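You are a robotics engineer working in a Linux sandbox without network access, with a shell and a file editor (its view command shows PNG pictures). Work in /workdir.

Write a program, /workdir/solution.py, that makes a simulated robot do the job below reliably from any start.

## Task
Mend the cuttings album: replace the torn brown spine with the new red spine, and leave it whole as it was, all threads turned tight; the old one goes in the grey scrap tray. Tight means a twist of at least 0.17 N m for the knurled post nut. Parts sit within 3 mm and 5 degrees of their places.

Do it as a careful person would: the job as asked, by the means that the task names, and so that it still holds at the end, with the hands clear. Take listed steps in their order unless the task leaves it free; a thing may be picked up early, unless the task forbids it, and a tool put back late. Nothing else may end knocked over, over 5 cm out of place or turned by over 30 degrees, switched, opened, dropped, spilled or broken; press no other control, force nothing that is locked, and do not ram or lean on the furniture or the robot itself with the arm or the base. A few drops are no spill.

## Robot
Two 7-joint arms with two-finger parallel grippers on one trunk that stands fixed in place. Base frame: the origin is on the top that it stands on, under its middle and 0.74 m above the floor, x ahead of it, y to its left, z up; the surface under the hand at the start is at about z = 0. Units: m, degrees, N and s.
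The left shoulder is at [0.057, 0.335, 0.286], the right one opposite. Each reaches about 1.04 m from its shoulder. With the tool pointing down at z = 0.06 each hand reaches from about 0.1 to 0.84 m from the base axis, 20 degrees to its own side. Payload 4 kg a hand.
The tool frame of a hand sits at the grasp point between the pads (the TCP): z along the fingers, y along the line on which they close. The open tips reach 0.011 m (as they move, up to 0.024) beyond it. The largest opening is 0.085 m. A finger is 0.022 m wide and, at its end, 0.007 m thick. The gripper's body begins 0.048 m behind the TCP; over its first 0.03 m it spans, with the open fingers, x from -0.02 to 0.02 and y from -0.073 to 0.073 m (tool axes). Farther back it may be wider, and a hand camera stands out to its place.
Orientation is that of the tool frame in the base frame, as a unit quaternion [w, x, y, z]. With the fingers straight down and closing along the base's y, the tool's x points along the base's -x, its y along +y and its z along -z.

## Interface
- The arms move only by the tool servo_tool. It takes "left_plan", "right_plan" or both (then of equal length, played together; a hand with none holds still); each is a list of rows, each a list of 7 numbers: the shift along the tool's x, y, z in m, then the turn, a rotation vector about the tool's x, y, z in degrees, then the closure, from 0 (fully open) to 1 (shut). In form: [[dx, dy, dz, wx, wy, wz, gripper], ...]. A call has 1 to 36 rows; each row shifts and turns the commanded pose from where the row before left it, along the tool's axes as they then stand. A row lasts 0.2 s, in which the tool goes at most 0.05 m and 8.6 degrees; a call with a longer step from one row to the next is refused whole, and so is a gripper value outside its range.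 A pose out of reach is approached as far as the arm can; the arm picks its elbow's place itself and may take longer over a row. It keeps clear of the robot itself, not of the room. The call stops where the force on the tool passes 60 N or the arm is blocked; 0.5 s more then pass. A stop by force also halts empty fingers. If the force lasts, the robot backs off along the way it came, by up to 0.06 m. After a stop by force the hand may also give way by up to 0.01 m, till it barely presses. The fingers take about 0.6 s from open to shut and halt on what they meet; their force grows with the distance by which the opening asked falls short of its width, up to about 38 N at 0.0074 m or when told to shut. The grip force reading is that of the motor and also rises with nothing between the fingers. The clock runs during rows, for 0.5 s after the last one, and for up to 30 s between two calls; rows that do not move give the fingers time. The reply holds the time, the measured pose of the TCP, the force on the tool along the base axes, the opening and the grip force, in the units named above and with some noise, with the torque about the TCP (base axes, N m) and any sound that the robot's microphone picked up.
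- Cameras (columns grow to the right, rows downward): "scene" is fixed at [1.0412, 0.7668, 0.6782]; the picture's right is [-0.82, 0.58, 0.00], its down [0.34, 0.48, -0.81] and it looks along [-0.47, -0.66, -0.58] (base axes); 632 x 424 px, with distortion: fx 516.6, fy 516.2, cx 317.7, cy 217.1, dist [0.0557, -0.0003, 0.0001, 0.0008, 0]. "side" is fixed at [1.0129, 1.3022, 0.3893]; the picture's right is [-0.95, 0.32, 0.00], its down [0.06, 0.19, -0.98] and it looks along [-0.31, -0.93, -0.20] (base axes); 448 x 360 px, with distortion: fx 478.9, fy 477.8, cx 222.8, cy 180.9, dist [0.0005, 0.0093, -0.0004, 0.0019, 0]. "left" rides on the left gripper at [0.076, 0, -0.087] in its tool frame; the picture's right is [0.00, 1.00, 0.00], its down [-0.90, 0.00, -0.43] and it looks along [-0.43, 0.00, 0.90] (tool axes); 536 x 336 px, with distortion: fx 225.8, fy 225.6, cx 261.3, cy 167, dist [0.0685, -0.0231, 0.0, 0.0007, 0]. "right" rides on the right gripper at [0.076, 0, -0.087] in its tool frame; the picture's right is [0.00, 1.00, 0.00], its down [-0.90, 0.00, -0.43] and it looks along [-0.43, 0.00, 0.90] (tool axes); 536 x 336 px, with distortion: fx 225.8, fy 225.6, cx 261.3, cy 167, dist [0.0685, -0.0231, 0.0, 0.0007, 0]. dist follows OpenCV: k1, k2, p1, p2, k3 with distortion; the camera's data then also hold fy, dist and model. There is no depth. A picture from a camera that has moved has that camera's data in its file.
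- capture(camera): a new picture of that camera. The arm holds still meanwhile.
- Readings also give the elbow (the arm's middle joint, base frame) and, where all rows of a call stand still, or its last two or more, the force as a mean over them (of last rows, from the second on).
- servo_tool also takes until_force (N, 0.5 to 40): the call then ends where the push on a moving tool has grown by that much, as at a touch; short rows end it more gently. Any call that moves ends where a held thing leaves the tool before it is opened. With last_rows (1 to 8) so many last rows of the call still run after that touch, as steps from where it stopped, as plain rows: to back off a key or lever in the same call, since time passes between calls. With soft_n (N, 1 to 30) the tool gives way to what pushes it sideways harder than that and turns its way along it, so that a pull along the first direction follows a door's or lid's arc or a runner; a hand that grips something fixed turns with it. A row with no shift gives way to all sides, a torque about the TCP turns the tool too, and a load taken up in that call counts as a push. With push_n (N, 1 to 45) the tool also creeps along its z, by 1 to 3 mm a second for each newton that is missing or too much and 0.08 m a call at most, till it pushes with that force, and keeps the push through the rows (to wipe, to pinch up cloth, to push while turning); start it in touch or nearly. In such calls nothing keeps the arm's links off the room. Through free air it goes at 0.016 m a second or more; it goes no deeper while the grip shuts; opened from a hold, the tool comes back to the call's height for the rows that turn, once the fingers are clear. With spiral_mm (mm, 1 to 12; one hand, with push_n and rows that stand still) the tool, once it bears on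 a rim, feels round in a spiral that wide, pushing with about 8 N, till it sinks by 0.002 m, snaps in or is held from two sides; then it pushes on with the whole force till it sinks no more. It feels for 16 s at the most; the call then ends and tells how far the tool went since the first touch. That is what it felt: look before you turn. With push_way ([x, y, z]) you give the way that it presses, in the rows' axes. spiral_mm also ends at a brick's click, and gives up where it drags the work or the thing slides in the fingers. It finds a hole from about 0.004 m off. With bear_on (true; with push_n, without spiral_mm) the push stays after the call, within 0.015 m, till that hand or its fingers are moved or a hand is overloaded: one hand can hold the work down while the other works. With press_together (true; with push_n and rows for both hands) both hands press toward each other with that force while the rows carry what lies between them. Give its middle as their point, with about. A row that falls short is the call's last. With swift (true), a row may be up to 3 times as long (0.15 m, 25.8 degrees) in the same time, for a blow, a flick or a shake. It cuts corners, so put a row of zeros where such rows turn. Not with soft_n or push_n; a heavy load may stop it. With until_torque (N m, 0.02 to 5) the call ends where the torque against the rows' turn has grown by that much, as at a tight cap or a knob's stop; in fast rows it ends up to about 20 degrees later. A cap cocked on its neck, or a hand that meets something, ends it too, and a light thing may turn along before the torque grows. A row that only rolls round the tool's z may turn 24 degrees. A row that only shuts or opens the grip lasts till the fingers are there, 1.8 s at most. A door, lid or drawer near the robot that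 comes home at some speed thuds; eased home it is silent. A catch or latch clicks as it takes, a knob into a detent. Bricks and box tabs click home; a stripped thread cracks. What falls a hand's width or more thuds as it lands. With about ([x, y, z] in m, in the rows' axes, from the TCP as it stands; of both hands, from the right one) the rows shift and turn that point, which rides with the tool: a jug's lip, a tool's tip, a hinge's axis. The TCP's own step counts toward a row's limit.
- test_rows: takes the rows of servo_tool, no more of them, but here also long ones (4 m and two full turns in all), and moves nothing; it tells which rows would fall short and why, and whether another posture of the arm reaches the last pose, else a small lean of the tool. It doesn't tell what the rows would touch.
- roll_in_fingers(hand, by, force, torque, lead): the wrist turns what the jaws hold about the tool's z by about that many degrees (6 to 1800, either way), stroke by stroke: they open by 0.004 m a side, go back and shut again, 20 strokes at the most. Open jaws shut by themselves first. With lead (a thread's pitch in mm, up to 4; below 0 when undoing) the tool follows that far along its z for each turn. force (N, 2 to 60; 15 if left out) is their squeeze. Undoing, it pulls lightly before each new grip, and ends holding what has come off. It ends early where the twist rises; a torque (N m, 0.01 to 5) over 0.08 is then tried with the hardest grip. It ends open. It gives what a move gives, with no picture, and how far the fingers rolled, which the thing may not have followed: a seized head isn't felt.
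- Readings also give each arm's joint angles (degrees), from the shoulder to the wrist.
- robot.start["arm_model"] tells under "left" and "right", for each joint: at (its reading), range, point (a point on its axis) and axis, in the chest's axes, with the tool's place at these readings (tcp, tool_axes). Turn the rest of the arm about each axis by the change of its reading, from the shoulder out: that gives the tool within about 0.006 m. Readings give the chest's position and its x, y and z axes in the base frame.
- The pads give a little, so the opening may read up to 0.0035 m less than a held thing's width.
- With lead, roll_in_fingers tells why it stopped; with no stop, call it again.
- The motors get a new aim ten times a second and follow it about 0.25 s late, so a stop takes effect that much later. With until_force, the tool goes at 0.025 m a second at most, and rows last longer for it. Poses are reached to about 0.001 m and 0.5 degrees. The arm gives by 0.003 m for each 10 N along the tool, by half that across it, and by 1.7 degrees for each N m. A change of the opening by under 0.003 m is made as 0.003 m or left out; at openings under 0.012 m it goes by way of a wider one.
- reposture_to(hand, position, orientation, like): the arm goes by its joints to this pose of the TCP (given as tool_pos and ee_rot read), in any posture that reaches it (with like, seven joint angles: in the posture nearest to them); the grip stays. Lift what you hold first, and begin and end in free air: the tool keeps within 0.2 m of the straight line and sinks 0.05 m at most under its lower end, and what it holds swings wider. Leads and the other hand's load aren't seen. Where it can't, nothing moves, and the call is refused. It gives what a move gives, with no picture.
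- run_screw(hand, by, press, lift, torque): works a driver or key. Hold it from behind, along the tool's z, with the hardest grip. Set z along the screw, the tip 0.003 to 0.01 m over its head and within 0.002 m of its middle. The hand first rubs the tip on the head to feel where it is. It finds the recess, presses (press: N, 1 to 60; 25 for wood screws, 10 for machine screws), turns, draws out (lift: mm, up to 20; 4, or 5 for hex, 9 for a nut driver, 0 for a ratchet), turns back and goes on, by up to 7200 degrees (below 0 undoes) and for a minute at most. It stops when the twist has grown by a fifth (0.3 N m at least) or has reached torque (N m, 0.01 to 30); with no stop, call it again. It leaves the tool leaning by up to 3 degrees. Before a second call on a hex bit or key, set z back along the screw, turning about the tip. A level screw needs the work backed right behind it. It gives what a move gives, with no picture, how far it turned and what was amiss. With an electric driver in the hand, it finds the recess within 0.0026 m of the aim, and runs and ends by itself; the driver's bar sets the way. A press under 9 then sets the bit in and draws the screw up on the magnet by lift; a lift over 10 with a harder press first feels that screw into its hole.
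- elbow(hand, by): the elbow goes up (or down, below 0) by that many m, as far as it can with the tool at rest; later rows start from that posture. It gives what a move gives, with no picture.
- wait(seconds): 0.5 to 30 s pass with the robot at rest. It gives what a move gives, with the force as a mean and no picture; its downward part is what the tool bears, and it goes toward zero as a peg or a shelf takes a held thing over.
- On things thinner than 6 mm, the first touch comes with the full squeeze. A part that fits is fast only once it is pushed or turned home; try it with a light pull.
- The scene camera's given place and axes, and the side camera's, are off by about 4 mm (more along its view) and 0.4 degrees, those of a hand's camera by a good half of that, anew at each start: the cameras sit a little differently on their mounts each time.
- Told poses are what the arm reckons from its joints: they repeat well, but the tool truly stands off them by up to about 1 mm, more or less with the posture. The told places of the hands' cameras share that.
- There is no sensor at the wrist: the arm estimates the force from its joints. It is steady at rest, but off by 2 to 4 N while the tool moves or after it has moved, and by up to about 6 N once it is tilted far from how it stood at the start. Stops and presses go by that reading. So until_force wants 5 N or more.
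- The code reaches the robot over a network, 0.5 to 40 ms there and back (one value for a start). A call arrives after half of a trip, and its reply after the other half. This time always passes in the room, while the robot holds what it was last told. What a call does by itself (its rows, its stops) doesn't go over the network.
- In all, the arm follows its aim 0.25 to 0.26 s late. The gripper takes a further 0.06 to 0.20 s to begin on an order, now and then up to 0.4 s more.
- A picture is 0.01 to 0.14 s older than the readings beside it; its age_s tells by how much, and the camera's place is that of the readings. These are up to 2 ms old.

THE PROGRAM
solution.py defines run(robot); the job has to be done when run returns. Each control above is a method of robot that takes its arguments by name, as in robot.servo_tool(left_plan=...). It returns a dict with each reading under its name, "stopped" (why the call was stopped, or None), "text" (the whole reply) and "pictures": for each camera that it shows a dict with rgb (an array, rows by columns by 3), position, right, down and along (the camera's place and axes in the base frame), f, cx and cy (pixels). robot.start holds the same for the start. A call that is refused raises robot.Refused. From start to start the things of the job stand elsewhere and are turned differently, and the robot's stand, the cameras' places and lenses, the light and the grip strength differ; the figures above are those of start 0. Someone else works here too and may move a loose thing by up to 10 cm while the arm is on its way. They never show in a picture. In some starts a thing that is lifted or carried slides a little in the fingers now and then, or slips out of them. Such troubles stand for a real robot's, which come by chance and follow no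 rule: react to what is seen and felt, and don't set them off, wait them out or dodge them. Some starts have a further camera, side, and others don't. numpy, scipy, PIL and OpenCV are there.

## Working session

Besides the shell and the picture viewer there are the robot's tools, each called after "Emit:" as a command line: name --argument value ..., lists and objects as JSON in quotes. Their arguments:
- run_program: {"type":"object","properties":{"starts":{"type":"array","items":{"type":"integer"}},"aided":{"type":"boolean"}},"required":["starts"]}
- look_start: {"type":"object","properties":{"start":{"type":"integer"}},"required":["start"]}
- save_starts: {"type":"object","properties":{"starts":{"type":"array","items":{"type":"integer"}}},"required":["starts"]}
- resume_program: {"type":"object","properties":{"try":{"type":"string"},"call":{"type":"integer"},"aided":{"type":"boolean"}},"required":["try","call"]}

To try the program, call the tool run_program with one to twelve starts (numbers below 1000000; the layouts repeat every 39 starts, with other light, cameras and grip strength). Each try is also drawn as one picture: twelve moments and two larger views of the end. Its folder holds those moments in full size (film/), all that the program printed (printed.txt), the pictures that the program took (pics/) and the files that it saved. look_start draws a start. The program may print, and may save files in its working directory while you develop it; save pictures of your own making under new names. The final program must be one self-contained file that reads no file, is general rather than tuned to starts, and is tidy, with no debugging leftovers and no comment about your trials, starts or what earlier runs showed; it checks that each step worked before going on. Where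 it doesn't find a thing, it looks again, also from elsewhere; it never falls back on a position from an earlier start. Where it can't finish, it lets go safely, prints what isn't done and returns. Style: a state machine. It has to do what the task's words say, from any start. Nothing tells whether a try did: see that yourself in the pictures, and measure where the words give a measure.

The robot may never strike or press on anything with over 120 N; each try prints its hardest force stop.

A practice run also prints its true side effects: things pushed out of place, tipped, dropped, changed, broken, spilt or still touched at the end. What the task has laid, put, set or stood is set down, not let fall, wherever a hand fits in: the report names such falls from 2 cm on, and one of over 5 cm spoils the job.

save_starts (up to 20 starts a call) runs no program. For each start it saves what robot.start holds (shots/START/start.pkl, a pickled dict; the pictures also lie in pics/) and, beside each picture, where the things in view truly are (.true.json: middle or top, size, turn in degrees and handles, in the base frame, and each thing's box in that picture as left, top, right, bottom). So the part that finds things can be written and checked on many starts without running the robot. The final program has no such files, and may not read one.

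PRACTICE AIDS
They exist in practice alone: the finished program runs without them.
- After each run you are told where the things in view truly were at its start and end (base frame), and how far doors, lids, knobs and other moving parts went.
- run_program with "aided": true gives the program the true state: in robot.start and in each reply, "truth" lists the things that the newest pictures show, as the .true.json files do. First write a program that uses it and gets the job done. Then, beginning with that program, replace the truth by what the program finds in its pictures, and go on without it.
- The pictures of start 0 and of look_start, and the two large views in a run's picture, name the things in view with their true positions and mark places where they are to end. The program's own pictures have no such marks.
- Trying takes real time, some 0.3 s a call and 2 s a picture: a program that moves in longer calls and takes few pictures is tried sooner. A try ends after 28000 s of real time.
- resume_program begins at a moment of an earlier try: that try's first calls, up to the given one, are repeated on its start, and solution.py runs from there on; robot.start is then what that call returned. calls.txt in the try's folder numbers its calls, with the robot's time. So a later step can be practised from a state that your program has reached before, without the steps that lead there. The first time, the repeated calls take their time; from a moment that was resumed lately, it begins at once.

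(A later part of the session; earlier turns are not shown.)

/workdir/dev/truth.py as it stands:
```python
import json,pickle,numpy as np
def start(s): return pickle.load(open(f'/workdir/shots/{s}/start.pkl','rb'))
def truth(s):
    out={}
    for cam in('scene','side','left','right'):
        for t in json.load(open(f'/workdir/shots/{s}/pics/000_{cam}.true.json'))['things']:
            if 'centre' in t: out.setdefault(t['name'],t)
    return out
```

```bash
cd /workdir; mkdir -p bak; cp -r src bak/src_0230; cut -c1-150 runs/014_start6/log.txt | head -330
```

```text
   0.0 #0 SURVEY
  29.6 #28    fit13 bar seat 0.99 d 0.2 -0.1 -0.8 y-0.0 p0.0 r0.0
  29.6 #28    fit14 bar seat 0.05 d 0.5 0.4 -0.1 y-0.0 p0.0 r0.0
  29.6 #28   calibrated right -0.5 -1.3 -1.5 y-0.0 p-0.1 r0.0 | album 494.8 124.6 0.0 y91.0 p0.0 r0.0
  56.6 #50    fit23 bar seat 0.99 d -0.5 0.2 -0.2 y-0.0 p0.0 r0.0
  56.6 #50    fit24 bar seat 0.08 d 0.1 2.1 -0.4 y-0.0 p0.0 r0.0
  56.6 #50   calibrated left 1.1 -0.5 4.2 y0.0 p0.0 r0.0 | album 494.6 124.6 0.0 y90.9 p0.0 r0.0
  56.6 #50 UNDO_NUTS
  56.6 #50   plan post nut left [45, 0, 0]
  62.8 #55    fit27 album loose 1.00 d -0.2 0.4 0.0 y-0.1 p0.0 r0.0
  69.7 #61   around post nut -0.0 0.4 0.3 y0.0 p-0.0 r0.1
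 146.6 #62    roll_ l -960.0  z82.3 w37.1 F [-1.1, 0.8, 0.0] J3,7 58 -170
 218.2 #67    roll_ l -720.0  z85.0 w37.1 F [-0.4, -0.8, 0.0] J3,7 57 -170
 256.1 #72    roll_ l -360.0 it has come off its thread and is still held z90.8 w24.2 F [-1.9, 0.0, -0.8] J3,7 62 -168
 278.1 #88    fit30 nut hand 0.95 d -0.1 -0.5 -0.9 y-0.0 p-1.0 r0.2
 278.1 #88   held post nut True -0.4 -0.3 -16.3 y-45.0 p-1.0 r0.2 w24.2
 286.1 #96    fit33 nut hand 0.94 d -0.3 0.2 0.1 y-0.0 p-1.3 r0.2
 286.1 #96   held post nut True -0.5 0.0 -16.3 y-45.0 p-2.3 r0.4 w24.2
 286.1 #96    fit34 album loose 1.00 d -0.1 -0.4 0.0 y-0.0 p0.0 r0.0
 289.8 #99    servo l  stopped in row 6 (left hand): the force on the tool changed by as much z58.6 w24.2 F [-2.2, -0.6, 0.4] J3,7 12 44
 289.8 #99   lowered True -0.4 -0.8 0.3 y0.1 p-0.2 r0.3
 289.8 #99   release post nut park
 292.1 #101   plan post nut left [30, 0, 0]
 295.4 #105    fit37 album loose 0.91 d 0.2 0.1 0.0 y-0.1 p0.0 r0.0
 301.2 #110   around post nut 0.5 -0.4 0.0 y-0.0 p-0.2 r0.1
 370.2 #111    roll_ l -771.0  z81.3 w37.1 F [-2.6, -1.3, -0.4] J3,7 52 -168
 441.5 #115    roll_ l -720.0  z83.8 w37.1 F [-0.9, 0.6, 1.1] J3,7 47 -171
 495.6 #120    roll_ l -540.0 it has come off its thread and is still held z90.0 w24.2 F [-2.8, -1.4, 0.4] J3,7 51 -169
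 515.7 #135    fit40 nut hand 0.84 d -0.3 -0.4 -0.2 y-0.0 p-1.4 r0.0
 515.7 #135   held post nut True -0.4 -0.2 -15.3 y-30.0 p-1.4 r0.0 w24.2
 525.5 #145    fit43 nut hand 0.91 d -0.2 0.0 0.1 y-0.0 p-0.6 r0.6
 525.5 #145   held post nut True -0.6 -0.1 -15.2 y-30.0 p-2.0 r0.6 w24.2
 525.5 #145    fit44 album loose 0.88 d -0.7 -0.2 0.0 y0.2 p0.0 r0.0
 529.2 #148    servo l  stopped in row 6 (left hand): the force on the tool changed by as much z58.4 w24.2 F [-1.7, -1.0, 0.8] J3,7 13 33
 529.2 #148   lowered True 0.4 -0.5 1.3 y0.3 p-0.1 r-0.0
 529.2 #148   release post nut park
 531.5 #150 LIFT_BAR
 531.5 #150   plan clamp bar left [0, 0, 0]
 534.5 #154    fit47 album loose 1.00 d 0.5 0.0 0.0 y-0.0 p0.0 r0.0
 541.0 #160   around clamp bar -0.2 -1.1 0.5 y0.2 p-0.1 r0.1
 545.2 #164    fit50 bar hand 0.84 d 0.8 -0.3 -1.8 y0.2 p-0.6 r0.3
 545.2 #164   held clamp bar True 0.8 -0.3 -19.7 y0.2 p-0.6 r0.3 w17.9
 549.6 #170    fit53 bar hand 1.00 d -0.3 0.1 2.2 y-0.1 p1.1 r0.1
 549.6 #170   held clamp bar True 0.4 -0.3 -17.5 y0.1 p0.5 r0.3 w17.9
 549.6 #170    fit54 album loose 0.77 d 0.2 -0.4 0.0 y0.1 p0.0 r0.0
 553.2 #173    servo l  stopped in row 6 (left hand): the force on the tool changed by as much z58.7 w17.9 F [-2.2, 0.9, -2.4] J3,7 6 60
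 553.2 #173   lowered True -0.6 -0.9 1.2 y-0.1 p0.2 r0.0
 553.2 #173   release clamp bar park
 555.5 #175 LIFT_STRIP
 555.5 #175   plan packing strip left [0, 0, 0]
 558.5 #179    fit57 album loose 0.83 d -0.4 0.2 0.0 y-0.1 p0.0 r0.0
 565.2 #185   around packing strip 0.9 0.8 -0.2 y0.1 p-0.3 r-0.2
 570.5 #189    fit60 strip hand 0.95 d 0.2 -0.4 -0.6 y0.0 p0.4 r0.6
 570.5 #189   held packing strip True 0.2 -0.4 -19.4 y0.0 p0.4 r0.6 w26.1
 574.5 #195    fit63 strip hand 0.97 d -0.1 -0.0 0.1 y-0.1 p0.2 r-0.0
 574.5 #195   held packing strip True 0.1 -0.4 -19.2 y-0.0 p0.6 r0.6 w26.1
 574.5 #195    fit64 album loose 0.93 d 0.4 -0.1 0.0 y0.1 p0.0 r0.0
 578.2 #198    servo l  stopped in row 6 (left hand): the force on the tool changed by as much z57.4 w26.1 F [-1.6, -0.2, 0.5] J3,7 6 65
 578.2 #198   lowered True -0.1 -0.5 0.2 y0.2 p0.3 r0.1
 578.2 #198   release packing strip park
 580.5 #200 SCRAP_OLD
 595.0 #211    fit69 tray unknown 0.74 d 8.9 -2.4 0.0 y0.0 p0.0 r0.0
 595.0 #211    fit70 tray unknown 0.48 d 6.0 -4.4 0.0 y1.1 p0.0 r0.0
 595.0 #211   identify scrap tray True 538.8 -221.5 0.0 y99.0 p0.0 r0.0
 595.0 #211   plan brown spine right [180, 0, 0]
 613.8 #222    fit73 album loose 0.88 d -0.6 0.1 0.0 y0.1 p0.0 r0.0
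 620.6 #228   around brown spine -0.1 0.5 0.0 y-0.1 p-0.2 r-0.0
 626.8 #232    fit76 brown hand 0.91 d 0.6 -0.7 -0.1 y0.1 p0.4 r7.4
 626.8 #232   held brown spine True -0.6 -1.3 -15.3 y-179.9 p0.4 r7.4 w43.7
 629.8 #235    fit79 brown hand 0.92 d -0.5 0.1 -0.5 y0.1 p0.1 r-2.3
 629.8 #235   held brown spine True -0.1 -1.5 -15.7 y-179.8 p0.4 r5.2 w43.7
 629.8 #235    fit80 tray loose 0.48 d -6.7 2.4 0.0 y0.4 p0.0 r0.0
 629.8 #235 PRINT Trouble while putting the brown spine in the tray: the tray is not where it was.
 629.8 #235 RECOVER
 644.6 #248    fit83 brown hand 0.89 d -0.0 0.4 -0.4 y-0.1 p0.5 r-5.8
 644.6 #248   held brown spine True -0.1 -1.9 -16.1 y-179.8 p0.9 r-0.7 w43.7
 644.6 #248    fit84 album loose 0.69 d 0.4 -0.2 0.0 y-0.0 p0.0 r0.0
 649.6 #252   lowered True -0.7 -0.2 -1.2 y-0.2 p0.5 r-0.0
 649.6 #252   release brown spine park
 652.5 #254 SCRAP_OLD
 665.2 #266    fit89 tray loose 0.67 d 9.7 -3.0 0.0 y-3.0 p0.0 r0.0
 665.2 #266    fit90 tray loose 0.19 d -24.2 -0.0 0.0 y-0.6 p0.0 r0.0
 665.2 #266   identify scrap tray True 536.9 -222.2 0.0 y99.0 p0.0 r0.0
 665.2 #266   plan brown spine right [0, 0, 0]
 676.9 #275    fit93 album loose 1.00 d -0.0 0.0 0.0 y0.1 p0.0 r0.0
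 676.9 #275    fit94 brown park 0.92 d -0.7 -0.3 -0.0 y-0.4 p0.0 r-0.0
 682.6 #280   around brown spine 0.4 -0.6 -1.1 y0.1 p0.4 r-0.0
 686.7 #285    fit97 brown hand 0.88 d -0.2 -0.1 -1.5 y-0.2 p-1.4 r-0.9
 686.7 #285   held brown spine True -0.2 2.0 -15.6 y-0.2 p-1.4 r-0.9 w43.7
 688.9 #287    fit100 brown hand 0.93 d 0.3 -0.4 0.5 y0.2 p0.6 r7.3
 688.9 #287   held brown spine True 0.1 1.6 -15.1 y0.1 p-0.8 r6.4 w43.7
 688.9 #287    fit101 tray loose 0.62 d -6.0 0.3 0.0 y0.4 p0.0 r0.0
 695.0 #290   lowered True 0.3 0.2 -3.4 y-0.1 p-0.1 r-0.3
 695.0 #290   release brown spine tray
 697.3 #292 FIT_SPINE
 711.5 #304    fit106 red unknown 0.94 d -19.7 0.0 1.1 y0.8 p0.4 r-6.4
 711.5 #304    fit107 red unknown 0.29 d -21.1 -4.3 11.8 y3.7 p5.3 r1.9
 711.5 #304    fit108 red unknown 0.78 d 19.6 0.1 1.2 y0.8 p-0.0 r-7.0
 711.5 #304    fit109 red unknown 0.32 d -0.8 -9.3 4.7 y-3.6 p-5.8 r6.4
 711.5 #304    fit110 red unknown 0.13 d -4.5 -0.0 1.8 y0.2 p-0.4 r2.4
 711.5 #304    fit111 red unknown 0.11 d -6.8 -1.6 3.7 y-1.2 p1.0 r-2.0
 711.5 #304    fit112 red unknown 0.15 d 5.7 2.3 2.2 y-2.6 p-0.0 r1.8
 711.5 #304    fit113 red unknown 0.10 d 7.6 2.2 0.5 y0.5 p-0.7 r-2.2
 711.5 #304   identify red spine True 516.8 416.6 42.1 y90.9 p0.2 r1.6
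 711.5 #304   plan red spine left [0, 0, 0]
 714.4 #307    fit116 red loose 0.98 d 0.3 -0.2 -1.1 y-0.1 p-0.7 r-0.5
 720.9 #313   around red spine -0.5 0.8 0.3 y0.2 p-0.3 r-0.1
 727.8 #318    fit119 red hand 0.96 d 0.1 -0.3 0.6 y-0.3 p-0.1 r-1.0
 727.8 #318    fit120 red hand 0.77 d -0.1 0.1 0.6 y-0.1 p0.1 r0.7
 727.8 #318   held red spine True 0.1 1.7 -15.0 y-0.3 p-0.1 r-1.0 w43.7
 733.9 #325    fit123 red hand 0.97 d -0.0 0.0 0.1 y0.1 p0.1 r0.1
 733.9 #325    fit124 red hand 0.76 d 0.0 -0.2 0.0 y0.3 p-0.1 r-0.3
 733.9 #325   held red spine True 0.1 1.7 -14.9 y-0.2 p0.0 r-0.9 w43.7
 733.9 #325    fit125 album loose 0.86 d 0.3 0.2 0.0 y-0.2 p0.0 r0.0
 738.5 #332    fit128 red hand 0.98 d -0.1 0.1 0.0 y0.1 p0.2 r0.3
 738.5 #332    fit129 red hand 0.77 d 0.1 -0.2 0.0 y0.2 p-0.1 r-0.2
 738.5 #332   held red spine True 0.0 1.8 -14.9 y-0.0 p0.2 r-0.6 w43.7
 738.5 #332    fit130 album loose 0.94 d 0.2 0.2 0.0 y0.2 p0.0 r0.0
 746.1 #337    servo l  stopped in row 18 (left hand): the force on the tool changed by as muc z54.5 w43.7 F [-2.4, 0.0, 0.1] J3,7 2 65
 746.1 #337   lowered True 0.4 -0.5 -0.4 y0.1 p-0.0 r0.1
 746.1 #337   release red spine seat
 748.3 #339 FIT_STRIP
 748.3 #339   plan packing strip left [0, 0, 0]
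 750.2 #342    fit133 album loose 0.85 d -0.7 -0.5 0.0 y-0.2 p0.0 r0.0
 750.2 #342    fit134 strip park 1.00 d -0.0 -0.1 0.0 y0.3 p0.0 r0.0
 757.1 #348   around packing strip 0.4 0.9 -0.7 y-0.0 p0.2 r-0.2
 763.6 #353    fit137 strip hand 0.95 d 0.1 -0.5 -0.0 y-0.1 p0.1 r0.5
 763.6 #353   held packing strip True 0.1 -0.5 -18.3 y-0.1 p0.1 r0.5 w26.1
 768.3 #360    fit140 strip hand 1.00 d -0.0 0.0 0.2 y0.0 p0.0 r0.2
 768.3 #360   held packing strip True 0.1 -0.4 -18.1 y-0.1 p0.1 r0.7 w26.1
 768.3 #360    fit141 album loose 0.71 d 0.6 0.3 0.0 y0.2 p0.0 r0.0
 772.1 #366    fit144 strip hand 1.00 d 0.0 0.0 0.0 y-0.0 p-0.0 r0.4
 772.1 #366   held packing strip True 0.1 -0.4 -18.1 y-0.1 p0.0 r1.0 w26.1
 772.1 #366    fit145 album loose 0.77 d -0.1 0.1 0.0 y-0.0 p0.0 r0.0
 776.6 #373    fit148 strip hand 1.00 d 0.0 -0.0 0.0 y0.2 p-0.1 r0.0
 776.6 #373   held packing strip True 0.1 -0.5 -18.1 y0.1 p-0.0 r1.1 w26.1
 776.6 #373    fit149 album loose 0.71 d 0.1 -0.0 0.0 y0.0 p0.0 r0.0
 783.3 #378    servo l  stopped in row 14 (left hand): the force on the tool changed by as muc z64.4 w26.1 F [-2.7, 2.0, -0.6] J3,7 1 64
 783.3 #378   lowered True -0.4 -0.7 0.3 y-0.2 p0.0 r0.0
 783.3 #378   release packing strip seat
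 785.8 #380 FIT_BAR
 785.8 #380   plan clamp bar left [0, 0, 0]
 787.8 #383    fit152 album loose 0.96 d -0.5 -0.1 0.0 y-0.1 p0.0 r0.0
 787.8 #383    fit153 bar park 1.00 d -0.8 -0.8 0.0 y-0.2 p0.0 r0.0
 794.4 #389   around clamp bar -0.3 0.4 0.4 y0.1 p0.4 r-0.1
 800.0 #393    fit156 bar hand 1.00 d 0.3 -0.3 1.1 y-0.1 p0.5 r0.0
 800.0 #393   held clamp bar True 0.3 -0.3 -16.7 y-0.1 p0.5 r0.0 w17.9
 805.2 #400    fit159 bar hand 0.94 d 0.6 0.0 -2.3 y0.1 p-1.4 r0.1
 805.2 #400   held clamp bar True 0.8 -0.3 -19.0 y0.0 p-0.9 r0.1 w17.9
 805.2 #400    fit160 album loose 0.67 d 0.6 -0.2 0.0 y0.1 p0.0 r0.0
 809.9 #407    fit163 bar hand 0.93 d 0.0 -0.1 -0.2 y-0.1 p-0.1 r0.0
 809.9 #407   held clamp bar True 0.8 -0.4 -19.1 y-0.1 p-1.0 r0.1 w17.9
 809.9 #407    fit164 album loose 0.67 d -0.2 0.2 0.0 y-0.0 p0.0 r0.0
 816.2 #412    servo l  stopped in row 12 (left hand): the force on the tool changed by as muc z72.2 w17.9 F [1.4, -0.4, -3.1] J3,7 -1 64
 816.2 #412   lowered True 0.3 0.3 -0.9 y-0.0 p-0.2 r-0.1
 816.2 #412   release clamp bar seat
 818.8 #414 DO_UP_NUTS
 818.8 #414   plan post nut left [105, 0, 0]
 824.1 #419    fit167 album loose 0.99 d -0.1 0.1 0.0 y-0.1 p0.0 r0.0
 824.1 #419    fit168 nut park 0.99 d -0.2 -0.9 0.0 y0.0 p0.0 r0.0
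 830.8 #425   around post nut 0.1 -0.9 -0.7 y0.0 p-0.3 r0.0
 836.4 #428    fit171 nut hand 0.76 d 0.4 0.1 1.0 y0.0 p0.5 r0.8
 836.4 #428   held post nut True -0.1 -0.4 -13.4 y-105.0 p0.5 r0.8 w24.2
 841.3 #435    fit174 nut hand 1.00 d 0.2 -0.1 0.4 y0.0 p0.5 r1.5
 841.3 #435   held post nut True -0.2 -0.6 -13.0 y-105.0 p1.0 r2.3 w24.2
 841.3 #435    fit175 album loose 0.98 d -0.3 0.3 0.0 y-0.2 p0.0 r0.0
 845.0 #441    fit178 nut hand 1.00 d 0.0 -0.0 -0.1 y0.0 p0.4 r0.7
 845.0 #441   held post nut True -0.2 -0.6 -13.1 y-105.0 p1.4 r3.0 w24.2
 845.0 #441    fit179 album loose 0.98 d 0.0 -0.2 0.0 y0.0 p0.0 r0.0
 849.7 #446    servo l  stopped in row 5 (left hand): the force on the tool changed by as much z83.3 w24.2 F [-2.9, 0.4, 1.3] J3,7 26 -15
 849.7 #446   lowered True -0.1 -0.0 1.3 y-0.1 p-0.2 r-0.2
 870.8 #447    roll_ l 300.0  z83.3 w36.3 F [0.4, -2.1, -0.4] J3,7 -16 69
 935.1 #452    roll_ l 840.0  z82.8 w37.1 F [-1.0, -0.7, -0.2] J3,7 -56 166
1015.2 #457    roll_ l 759.0 the twist at the wrist rose to the torque asked for z81.4 w36.3 F [-0.4, -1.6, -0.4] J3,7 -12 22
1017.6 #459   plan post nut left [75, 0, 0]
1022.2 #464    fit182 album loose 0.99 d -0.5 -0.2 0.0 y0.1 p0.0 r0.0
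1022.2 #464    fit183 nut park 0.83 d 0.2 -0.1 0.0 y0.0 p0.0 r0.0
1029.2 #470   around post nut 0.6 0.6 -0.2 y-0.2 p-0.0 r0.3
1036.2 #475    fit186 nut hand 0.75 d 0.3 -0.3 -1.3 y-0.0 p-0.0 r0.2
1036.2 #475   held post nut True -0.2 -0.4 -16.2 y-75.0 p-0.0 r0.2 w25.0
1040.3 #481    fit189 nut hand 0.97 d -0.1 -0.1 0.2 y-0.0 p-0.2 r1.0
1040.3 #481   held post nut True -0.4 -0.3 -16.0 y-75.0 p-0.3 r1.3 w25.0
1040.3 #481    fit190 album loose 0.98 d 0.1 0.5 0.0 y-0.2 p0.0 r0.0
1044.2 #487    fit193 nut hand 0.96 d -0.1 -0.4 0.7 y-0.0 p-0.4 r2.0
1044.2 #487   held post nut True -0.8 -0.3 -15.3 y-75.0 p-0.6 r3.3 w25.0
1044.2 #487    fit194 album loose 0.99 d -0.2 -0.2 0.0 y0.1 p0.0 r0.0
1049.1 #492    servo l  stopped in row 4 (left hand): the force on the tool changed by as much z83.7 w25.0 F [0.2, 0.1, 1.4] J3,7 -2 -23
1049.1 #492   lowered True 0.6 -0.4 -0.5 y-0.2 p-0.0 r-0.4
1070.2 #493    roll_ l 300.0  z83.3 w37.8 F [-2.5, 0.2, 0.0] J3,7 -33 74
1134.2 #498    roll_ l 820.0  z82.1 w37.8 F [-1.4, 1.6, 0.5] J3,7 -55 165
1214.8 #503    roll_ l 810.0 the twist at the wrist rose to the torque asked for z80.8 w37.4 F [-0.6, 0.1, 0.4] J3,7 -22 47
1217.1 #505 INSPECT
1228.4 #516    fit199 album loose 0.99 d 0.3 0.1 0.0 y0.7 p0.0 r0.0
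1228.4 #516   identify album True 494.4 122.5 0.0 y90.7 p0.0 r0.0
1236.0 #521 PRINT The album is mended.
1236.0 #521 END
```

```bash
cd /workdir; cut -c1-150 runs/014_start4/log.txt | grep -v "fit[0-9]* nut lost" | head -120; ls runs/014_start4 runs/014_start4/film
```

```text
   0.0 #0 SURVEY
  32.3 #30    fit13 bar seat 0.88 d 0.4 -0.1 -0.3 y-0.1 p0.0 r0.0
  32.3 #30    fit14 bar seat 0.00 d -0.1 -0.1 -0.0 y0.0 p0.0 r0.0
  32.3 #30   calibrated right -2.4 -1.9 -0.7 y-0.0 p-0.2 r0.1 | album 557.4 87.6 0.0 y75.5 p0.0 r0.0
  61.5 #53    fit23 bar seat 0.47 d -0.0 -0.0 -1.0 y-0.0 p0.0 r0.0
  61.5 #53    fit24 bar seat 0.00 d 0.0 -0.1 0.0 y0.0 p0.0 r0.0
  61.5 #53 PRINT Trouble while finding the album, the new spine and the tray: the album does not show clearly.
  61.5 #53 RECOVER
  62.6 #54 SURVEY
  92.8 #81    fit38 bar seat 0.89 d 0.1 -0.1 -0.6 y-0.1 p0.0 r0.0
  92.8 #81    fit39 bar seat 0.00 d -0.1 -0.7 0.1 y-0.0 p0.0 r0.0
  92.8 #81   calibrated right -3.0 -1.9 -0.5 y0.0 p-0.1 r0.1 | album 557.5 87.7 0.0 y75.4 p0.0 r0.0
 120.5 #102    fit48 bar seat 0.58 d 0.2 -0.0 -0.7 y-0.1 p0.0 r0.0
 120.5 #102    fit49 bar seat 0.00 d 0.0 -0.2 0.1 y-0.0 p0.0 r0.0
 120.5 #102   calibrated left 1.8 2.0 1.6 y-0.1 p-0.1 r0.0 | album 556.4 86.6 0.0 y75.2 p0.0 r0.0
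 120.5 #102 UNDO_NUTS
 120.5 #102   plan post nut left [60, 0, 0]
 126.7 #108    fit52 album loose 1.00 d 0.1 -0.2 0.0 y-0.0 p0.0 r0.0
 133.7 #114   around post nut -0.3 0.7 -1.0 y-0.2 p0.2 r0.6
 212.2 #115    roll_ l -940.0  z80.6 w37.2 F [0.3, 2.8, 0.6] J3,7 47 -163
 284.2 #120    roll_ l -720.0  z83.1 w36.3 F [-0.2, 1.3, 0.1] J3,7 46 -164
 321.5 #125    roll_ l -360.0 it has come off its thread and is still held z89.7 w23.9 F [-0.4, 2.4, -0.9] J3,7 45 -164
 341.7 #140    fit55 nut hand 0.32 d -0.8 0.4 1.8 y0.0 p0.1 r0.3
 341.7 #140   held post nut False -0.0 -0.0 -14.1 y-60.0 p0.0 r0.0 w23.9
 352.5 #151    fit58 nut hand 0.40 d 1.2 0.1 0.3 y-0.0 p-0.1 r0.1
 352.5 #151   held post nut False -0.0 -0.0 -14.1 y-60.0 p0.0 r0.0 w23.9
 352.5 #151    fit59 album loose 0.04 d -1.1 1.3 0.0 y0.7 p0.0 r0.0
 352.5 #151    fit60 album loose 0.73 d -2.9 -1.8 0.0 y-0.9 p0.0 r0.0
 352.5 #151    fit61 album loose 0.18 d 25.4 5.8 0.0 y4.8 p0.0 r0.0
 352.5 #151   identify album True 494.8 119.2 0.0 y98.1 p0.0 r0.0
 357.1 #157    fit64 nut hand 0.43 d 1.4 0.0 0.3 y0.0 p0.0 r0.0
 357.1 #157   held post nut False -0.0 -0.0 -14.1 y-60.0 p0.0 r0.0 w23.9
 357.1 #157    fit65 album loose 0.10 d -1.7 1.1 0.0 y1.1 p0.0 r0.0
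 357.1 #157    fit66 album loose 0.34 d 16.0 -4.7 0.0 y-1.9 p0.0 r0.0
 357.1 #157    fit67 album loose 0.19 d 25.6 4.1 0.0 y4.2 p0.0 r0.0
 357.1 #157   identify album False 494.8 119.2 0.0 y98.1 p0.0 r0.0
 357.1 #157 PRINT Trouble while taking the post nuts off: the album is not where it was.
 357.1 #157 RECOVER
 360.2 #162    fit70 nut hand 0.35 d 1.4 -0.1 -0.0 y-0.0 p-0.0 r-0.1
 360.2 #162   held post nut False -0.0 -0.0 -14.1 y-60.0 p0.0 r0.0 w23.9
 360.2 #162    fit71 album loose 0.11 d -1.6 0.9 0.0 y1.2 p0.0 r0.0
 360.2 #162    fit72 album loose 0.34 d 15.2 -0.6 0.0 y-2.3 p0.0 r0.0
 360.2 #162    fit73 album loose 0.16 d 11.4 3.9 0.0 y0.6 p0.0 r0.0
 360.2 #162   identify album False 494.8 119.2 0.0 y98.1 p0.0 r0.0
 361.6 #163    servo l  stopped in row 3 (left hand): the force on the tool changed by as much z90.2 w23.9 F [-0.3, -0.4, -8.8] J3,7 25 19
 361.6 #163   release post nut lost
 363.9 #165 UNDO_NUTS
 371.4 #173   identify post nut True 456.0 45.5 44.9 y98.0 p0.2 r4.9
 386.5 #186    fit86 nut loose 0.00 d 0.0 0.0 0.0 y0.0 p0.0 r0.0
 386.5 #186    fit87 nut loose 0.00 d 0.0 0.0 0.0 y0.0 p0.0 r0.0
 386.5 #186    fit88 nut loose 0.16 d 8.9 0.4 4.9 y-0.0 p-0.1 r2.5
 386.5 #186    fit89 nut loose 0.43 d 0.3 4.1 4.7 y-0.0 p-0.1 r1.8
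 386.5 #186   identify post nut False 456.0 45.5 44.9 y98.0 p0.2 r4.9
 406.7 #203    fit99 nut loose 0.00 d 0.0 0.0 0.0 y0.0 p0.0 r0.0
 406.7 #203    fit100 nut loose 0.00 d 0.0 0.0 0.0 y0.0 p0.0 r0.0
 406.7 #203    fit101 nut loose 0.61 d -2.3 -1.7 -0.3 y0.0 p0.2 r3.0
 406.7 #203    fit102 nut loose 0.45 d -1.6 -3.7 5.7 y-0.0 p0.1 r-4.1
 406.7 #203   identify post nut True 453.0 60.1 41.7 y0.0 p0.2 r3.0
 417.4 #213    fit107 nut loose 0.00 d 0.0 0.0 0.0 y0.0 p0.0 r0.0
 417.4 #213    fit108 nut loose 0.00 d 0.0 0.0 0.0 y0.0 p0.0 r0.0
 417.4 #213    fit109 nut loose 0.39 d 0.1 -4.6 7.1 y-0.0 p0.2 r1.6
 417.4 #213    fit110 nut loose 0.17 d -0.8 -4.3 -0.7 y-0.0 p0.1 r-0.8
 417.4 #213   identify post nut False 453.0 60.1 41.7 y0.0 p0.2 r3.0
 427.1 #222    fit115 nut loose 0.00 d 0.0 0.0 0.0 y0.0 p0.0 r0.0
 427.1 #222    fit116 nut loose 0.00 d 0.0 0.0 0.0 y0.0 p0.0 r0.0
 427.1 #222    fit117 nut loose 0.49 d -1.0 3.8 2.6 y0.0 p0.1 r1.5
 427.1 #222    fit118 nut loose 0.31 d 0.6 1.2 7.8 y-0.0 p-0.0 r0.9
 427.1 #222   identify post nut False 453.0 60.1 41.7 y0.0 p0.2 r3.0
 451.6 #240   identify post nut False 453.0 60.1 41.7 y0.0 p0.2 r3.0
 462.1 #248    fit127 nut loose 0.00 d 0.0 0.0 0.0 y0.0 p0.0 r0.0
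 462.1 #248    fit128 nut loose 0.00 d 0.0 0.0 0.0 y0.0 p0.0 r0.0
 462.1 #248    fit129 nut loose 0.47 d 1.5 -4.0 4.5 y0.0 p0.0 r-0.1
 462.1 #248   identify post nut False 453.0 60.1 41.7 y0.0 p0.2 r3.0
 462.1 #248 PRINT Trouble while taking the post nuts off: the post nut is nowhere to be seen.
 462.1 #248 RECOVER
 462.9 #249 UNDO_NUTS
 462.9 #249   plan post nut right [195, 0, 0]
 466.3 #252    fit132 album loose 0.16 d 0.6 2.5 0.0 y0.4 p0.0 r0.0
 475.7 #261    fit137 album loose 0.79 d 3.9 0.2 0.0 y1.3 p0.0 r0.0
 475.7 #261   identify album True 424.2 124.3 0.0 y118.3 p0.0 r0.0
 485.4 #270    fit142 album loose 1.00 d 2.2 0.0 0.0 y1.3 p0.0 r0.0
 485.4 #270    fit143 album loose 0.34 d 19.1 -2.7 0.0 y-1.1 p0.0 r0.0
 485.4 #270   identify album True 424.0 124.6 0.0 y118.3 p0.0 r0.0
 485.4 #270   plan post nut right [180, 0, 0]
 490.2 #274    fit146 album loose 0.99 d 0.3 -0.1 0.0 y0.1 p0.0 r0.0
 490.2 #274    fit147 nut loose 0.00 d -0.8 -0.9 0.0 y-0.0 p0.0 r-0.0
 502.4 #284    fit152 nut loose 0.00 d 0.0 0.0 0.0 y0.0 p0.0 r0.0
 502.4 #284    fit153 nut loose 0.00 d 0.0 0.0 0.0 y0.0 p0.0 r0.0
 502.4 #284    fit154 nut loose 0.00 d 0.0 0.0 0.0 y0.0 p0.0 r0.0
 502.4 #284    fit155 nut loose 0.00 d 0.0 0.0 0.0 y0.0 p0.0 r0.0
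 502.4 #284   identify post nut False 405.3 55.0 41.7 y20.3 p0.2 r3.0
 516.1 #295    servo r  stopped in row 5 (right hand): the arm was blocked (hand on something  z341.6 w85.3 F [1.2, -0.3, -0.1] J3,7 33 -37
 516.1 #295 PRINT Trouble while taking the post nuts off: the right arm did not get through: stopped in row 5 (right hand): the arm was blocked (hand 
 516.1 #295 RECOVER
 516.8 #296 UNDO_NUTS
 516.8 #296   plan post nut right [165, 0, 0]
 526.3 #301    fit163 album loose 0.99 d -0.3 -0.0 0.0 y-0.1 p0.0 r0.0
 526.3 #301    fit164 nut loose 0.00 d 0.3 0.2 -0.0 y0.0 p-0.0 r-0.0
 536.0 #310    fit169 nut loose 0.00 d 0.0 0.0 0.0 y0.0 p0.0 r0.0
 536.0 #310    fit170 nut loose 0.00 d 0.0 0.0 0.0 y0.0 p0.0 r0.0
 536.0 #310    fit171 nut loose 0.00 d 0.0 0.0 0.0 y0.0 p0.0 r0.0
 536.0 #310    fit172 nut loose 0.00 d 0.0 0.0 0.0 y0.0 p0.0 r0.0
 536.0 #310   identify post nut False 405.3 54.8 41.7 y20.2 p0.2 r3.0
 549.1 #320    servo r  stopped in row 5 (right hand): the arm was blocked (hand on something  z341.2 w85.3 F [-0.1, -0.2, 0.0] J3,7 31 -38
 549.1 #320 PRINT Trouble while taking the post nuts off: the right arm did not get through: stopped in row 5 (right hand): the arm was blocked (hand 
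 549.1 #320 RECOVER
 549.9 #321 UNDO_NUTS
 549.9 #321   plan post nut right [195, 0, 0]
 560.6 #327    fit180 album loose 1.00 d -0.1 0.2 0.0 y0.0 p0.0 r0.0
 560.6 #327    fit181 nut loose 0.00 d -0.8 0.2 0.0 y-0.0 p0.0 r-0.0
 573.1 #337    fit186 nut loose 0.00 d 0.0 0.0 0.0 y0.0 p0.0 r0.0
 573.1 #337    fit187 nut loose 0.00 d 0.0 0.0 0.0 y0.0 p0.0 r0.0
 573.1 #337    fit188 nut loose 0.00 d 0.0 0.0 0.0 y0.0 p0.0 r0.0
 573.1 #337    fit189 nut loose 0.00 d 0.0 0.0 0.0 y0.0 p0.0 r0.0
 573.1 #337   identify post nut False 405.2 54.6 41.7 y20.2 p0.2 r3.0
 584.2 #347    servo r  stopped in row 5 (right hand): the arm was blocked (hand on something  z341.5 w85.3 F [0.0, 1.4, 3.2] J3,7 43 -34
 584.2 #347 PRINT Trouble while taking the post nuts off: the right arm did not get through: stopped in row 5 (right hand): the arm was blocked (hand 
 584.2 #347 RECOVER
 585.0 #348 UNDO_NUTS
 585.0 #348   plan post nut right [150, 0, 0]
runs/014_start4:
calls.txt
film
film.png
log.txt
moves.txt
pics
printed.txt
rec.pkl
solution.py

runs/014_start4/film:
00_0s.png
01_19s.png
02_43s.png
03_61s.png
04_79s.png
05_103s.png
06_130s.png
07_339s.png
08_416s.png
09_488s.png
10_571s.png
11_625s.png
```

```bash
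cd /workdir; ls runs/014_start4/pics | tr '\n' ' ' | cut -c1-1500; sed -n 1,60p dev/v1.py; cat dev/lib.py | head -60
```

```text
000_left.json 000_left.png 000_right.json 000_right.png 000_scene.json 000_scene.png 000_side.json 000_side.png 001_scene.json 001_scene.png 002_left.json 002_left.png 003_right.json 003_right.png 016_right.json 016_right.png 021_right.json 021_right.png 027_right.json 027_right.png 035_right.json 035_right.png 047_left.json 047_left.png 052_left.json 052_left.png 057_left.json 057_left.png 063_left.json 063_left.png 074_scene.json 074_scene.png 075_left.json 075_left.png 076_right.json 076_right.png 081_right.json 081_right.png 085_right.json 085_right.png 090_right.json 090_right.png 096_right.json 096_right.png 106_left.json 106_left.png 111_left.json 111_left.png 115_left.json 115_left.png 121_left.json 121_left.png 128_left.json 128_left.png 165_left.json 165_left.png 176_left.json 176_left.png 183_left.json 183_left.png 188_left.json 188_left.png 194_left.json 194_left.png 199_left.json 199_left.png 208_left.json 208_left.png 213_left.json 213_left.png 219_scene.json 219_scene.png 220_left.json 220_left.png 221_right.json 221_right.png 226_left.json 226_left.png 230_left.json 230_left.png 235_left.json 235_left.png 241_left.json 241_left.png 246_left.json 246_left.png 250_left.json 250_left.png 265_right.json 265_right.png 269_right.json 269_right.png 273_right.json 273_right.png 277_right.json 277_right.png 282_right.json 282_right.png 286_right.json 286_right.png 291_right.json 291_right.png 295_right.json 295_right.png 300_right.json 300_right.png 305_right.json 305_
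exec(open('/workdir/dev/lib.py').read())
def tool_of(p):
    r=p['read']; s=p['cam']; w,x,y,z=r[s+'_ee_rot']; return frame(r[s+'_tool_pos'],Rotation.from_quat([x,y,z,w]).as_matrix()),r[s+'_grip_width']
def view(p,mount=np.eye(4)):
    v=View(p,mount)
    if p.get('cam') in('left','right'): T,w=tool_of(p); v.hide(T,finger_hulls(w))
    return v
COL=dict(cover=(0,90,0),green=(0,255,0),pale=(255,255,255),grey=(0,0,255),brass=(255,220,0),brown=(150,70,20),red=(255,0,0))
def classes(v):
    im=np.zeros_like(v.rgb)+50
    for k,c in COL.items(): m=v.materials[k][...,None]; im=im*(1-m)+m*np.array(c)
    return im.astype(np.uint8)
def outline(v):
    im=v.rgb.astype(np.uint8).copy(); e=cv2.morphologyEx(v.hidden,cv2.MORPH_GRADIENT,np.ones((2,2)))>0; im[e]=(0,255,255); return im
def sheet(ims,cols,out,k=1.0):
    ims=[i if isinstance(i,Image.Image) else Image.fromarray(i) for i in ims]
    if k!=1: ims=[i.resize((int(i.width*k),int(i.height*k)),Image.LANCZOS) for i in ims]
    W=max(i.width for i in ims);H=max(i.height for i in ims); M=Image.new('RGB',(W*cols,H*((len(ims)+cols-1)//cols)))
    for j,i in enumerate(ims): M.paste(i,(j%cols*W,j//cols*H))
    M.save(out)
def draw(v,items,k=2,reach=3):
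    im=Image.fromarray(v.rgb.astype(np.uint8)).resize((v.size[0]*k,v.size[1]*k),Image.LANCZOS); d=ImageDraw.Draw(im)
    for shape,pose,others in items:
        t=Trace(v,shape,pose,reach,others)
        if not len(t.points): continue
        m,w=t.nearest()
        for p,mm,ww in zip(t.pixels,m,w):
            u=(p+0.5)*k-0.5; c='cyan' if abs(mm)<0.8 and ww>0.15 else 'magenta'
            d.ellipse([u[0]-1,u[1]-1,u[0]+1,u[1]+1],fill=c)
    return im
def ps(P): 
    e=Rotation.from_matrix(P[:3,:3]).as_euler('ZYX',degrees=True); return '%7.2f %7.2f %6.2f  yaw %7.2f pitch %5.2f roll %6.2f'%(*(P[:3,3]*1e3),*e)
def oth(A): return [(BROWN_SPINE,A@shift(z=.04)),(STRIP,A@shift(z=.046)),(BAR,A@shift(z=.054)),(NUT,A@shift(.075,0,.064)),(NUT,A@shift(-.075,0,.064))]
def mount_of(L,s,cam,tags=('cal','album')):
    V=[view(p) for p in L if p['cam']==cam and p['tag'] in tags]; A0=true_album(truth(s))
    A=fit_edges(V,ALBUM,A0,[.01,.01,0,0,0,3],[12,8,4,3,2,2],oth(A0),[.003,.003,.004,.3,.3,.3]); return V[0].mount,A
import glob,pickle,sys,os
for f in sorted(glob.glob('/workdir/src/*.py')): exec(compile(open(f).read(),f,'exec'))
sys.path.insert(0,'/workdir/dev')
from truth import *
from PIL import Image,ImageDraw
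np.set_printoptions(precision=4,suppress=True,linewidth=170)
def log(run): return pickle.load(open(glob.glob(f'/workdir/runs/{run}*/log.pkl')[0],'rb'))
def ortho(v,F,xr,yr,res):
    xs=np.arange(xr[0],xr[1],res); ys=np.arange(yr[1],yr[0],-res)
    P=np.stack([*np.meshgrid(xs,ys),np.zeros((len(ys),len(xs)))],-1)
    return v.sample(v.project(apply(F,P))).clip(0,255).astype(np.uint8)
def ruler(im,xr,yr,res,step=0.01):
    im=Image.fromarray(im); d=ImageDraw.Draw(im)
    for x in np.arange(np.ceil(xr[0]/step)*step,xr[1],step):
        u=(x-xr[0])/res; d.line([(u,0),(u,8)],fill='cyan'); d.text((u+2,8),'%d'%round(x*1e3),fill='cyan')
    for y in np.arange(np.ceil(yr[0]/step)*step,yr[1],step):
        u=(yr[1]-y)/res; d.line([(0,u),(8,u)],fill='cyan'); d.text((10,u-5),'%d'%round(y*1e3),fill='cyan')
    return im
def stack(ims,out,vertical=True):
    ims=[i if isinstance(i,Image.Image) else Image.fromarray(i) for i in ims]
    W=max(i.width for i in ims) if vertical else sum(i.width for i in ims); H=sum(i.height for i in ims) if vertical else max(i.height for i in ims)
    M=Image.new('RGB',(W,H)); o=0
    for i in ims: M.paste(i,(0,o) if vertical else (o,0)); o+=i.height if vertical else i.width
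    M.save(out)
def true_album(t):
    b=t['brass clamp bar']; k=t['green album block']
    p=(np.array(b['centre'])+apply(shift(*k['centre'])@spin(Z,k['yaw']),[0,-0.066,0]))/2
    return shift(*p[:2],0)@spin(Z,k['yaw'])
def true_red(s):
    th=s['tilt'] if s['centre'][2]<0.015 else -s['tilt']
    return shift(*s['centre'])@spin(Z,s['yaw'])@spin(X,-th)@shift(0,0.002,0.017)
def true_flat(t,z=0): return shift(*t['centre'][:2],z)@spin(Z,t['yaw'])
def scatter(D,ij,xr,yr,col,size=700):
    im=Image.new('RGB',(size,size),'white'); d=ImageDraw.Draw(im)
    f=lambda x,y:((x-xr[0])/(xr[1]-xr[0])*size,(yr[1]-y)/(yr[1]-yr[0])*size)
    for r,ax in((xr,0),(yr,1)):
        st=0.2 if r[1]-r[0]<3.5 else 0.5
        for g in np.arange(np.ceil(r[0]/st)*st,r[1],st):
            a,b=(f(g,yr[0]),f(g,yr[1])) if ax==0 else (f(xr[0],g),f(xr[1],g)); d.line([a,b],fill=(220,220,220)); d.text((a[0]+1,a[1]-11),'%.1f'%g,fill='black')
    for k,q in D.items():
        for p in q: u,v=f(p[ij[0]],p[ij[1]]); d.ellipse([u-1.5,v-1.5,u+1.5,v+1.5],fill=col[k])
    return im
```

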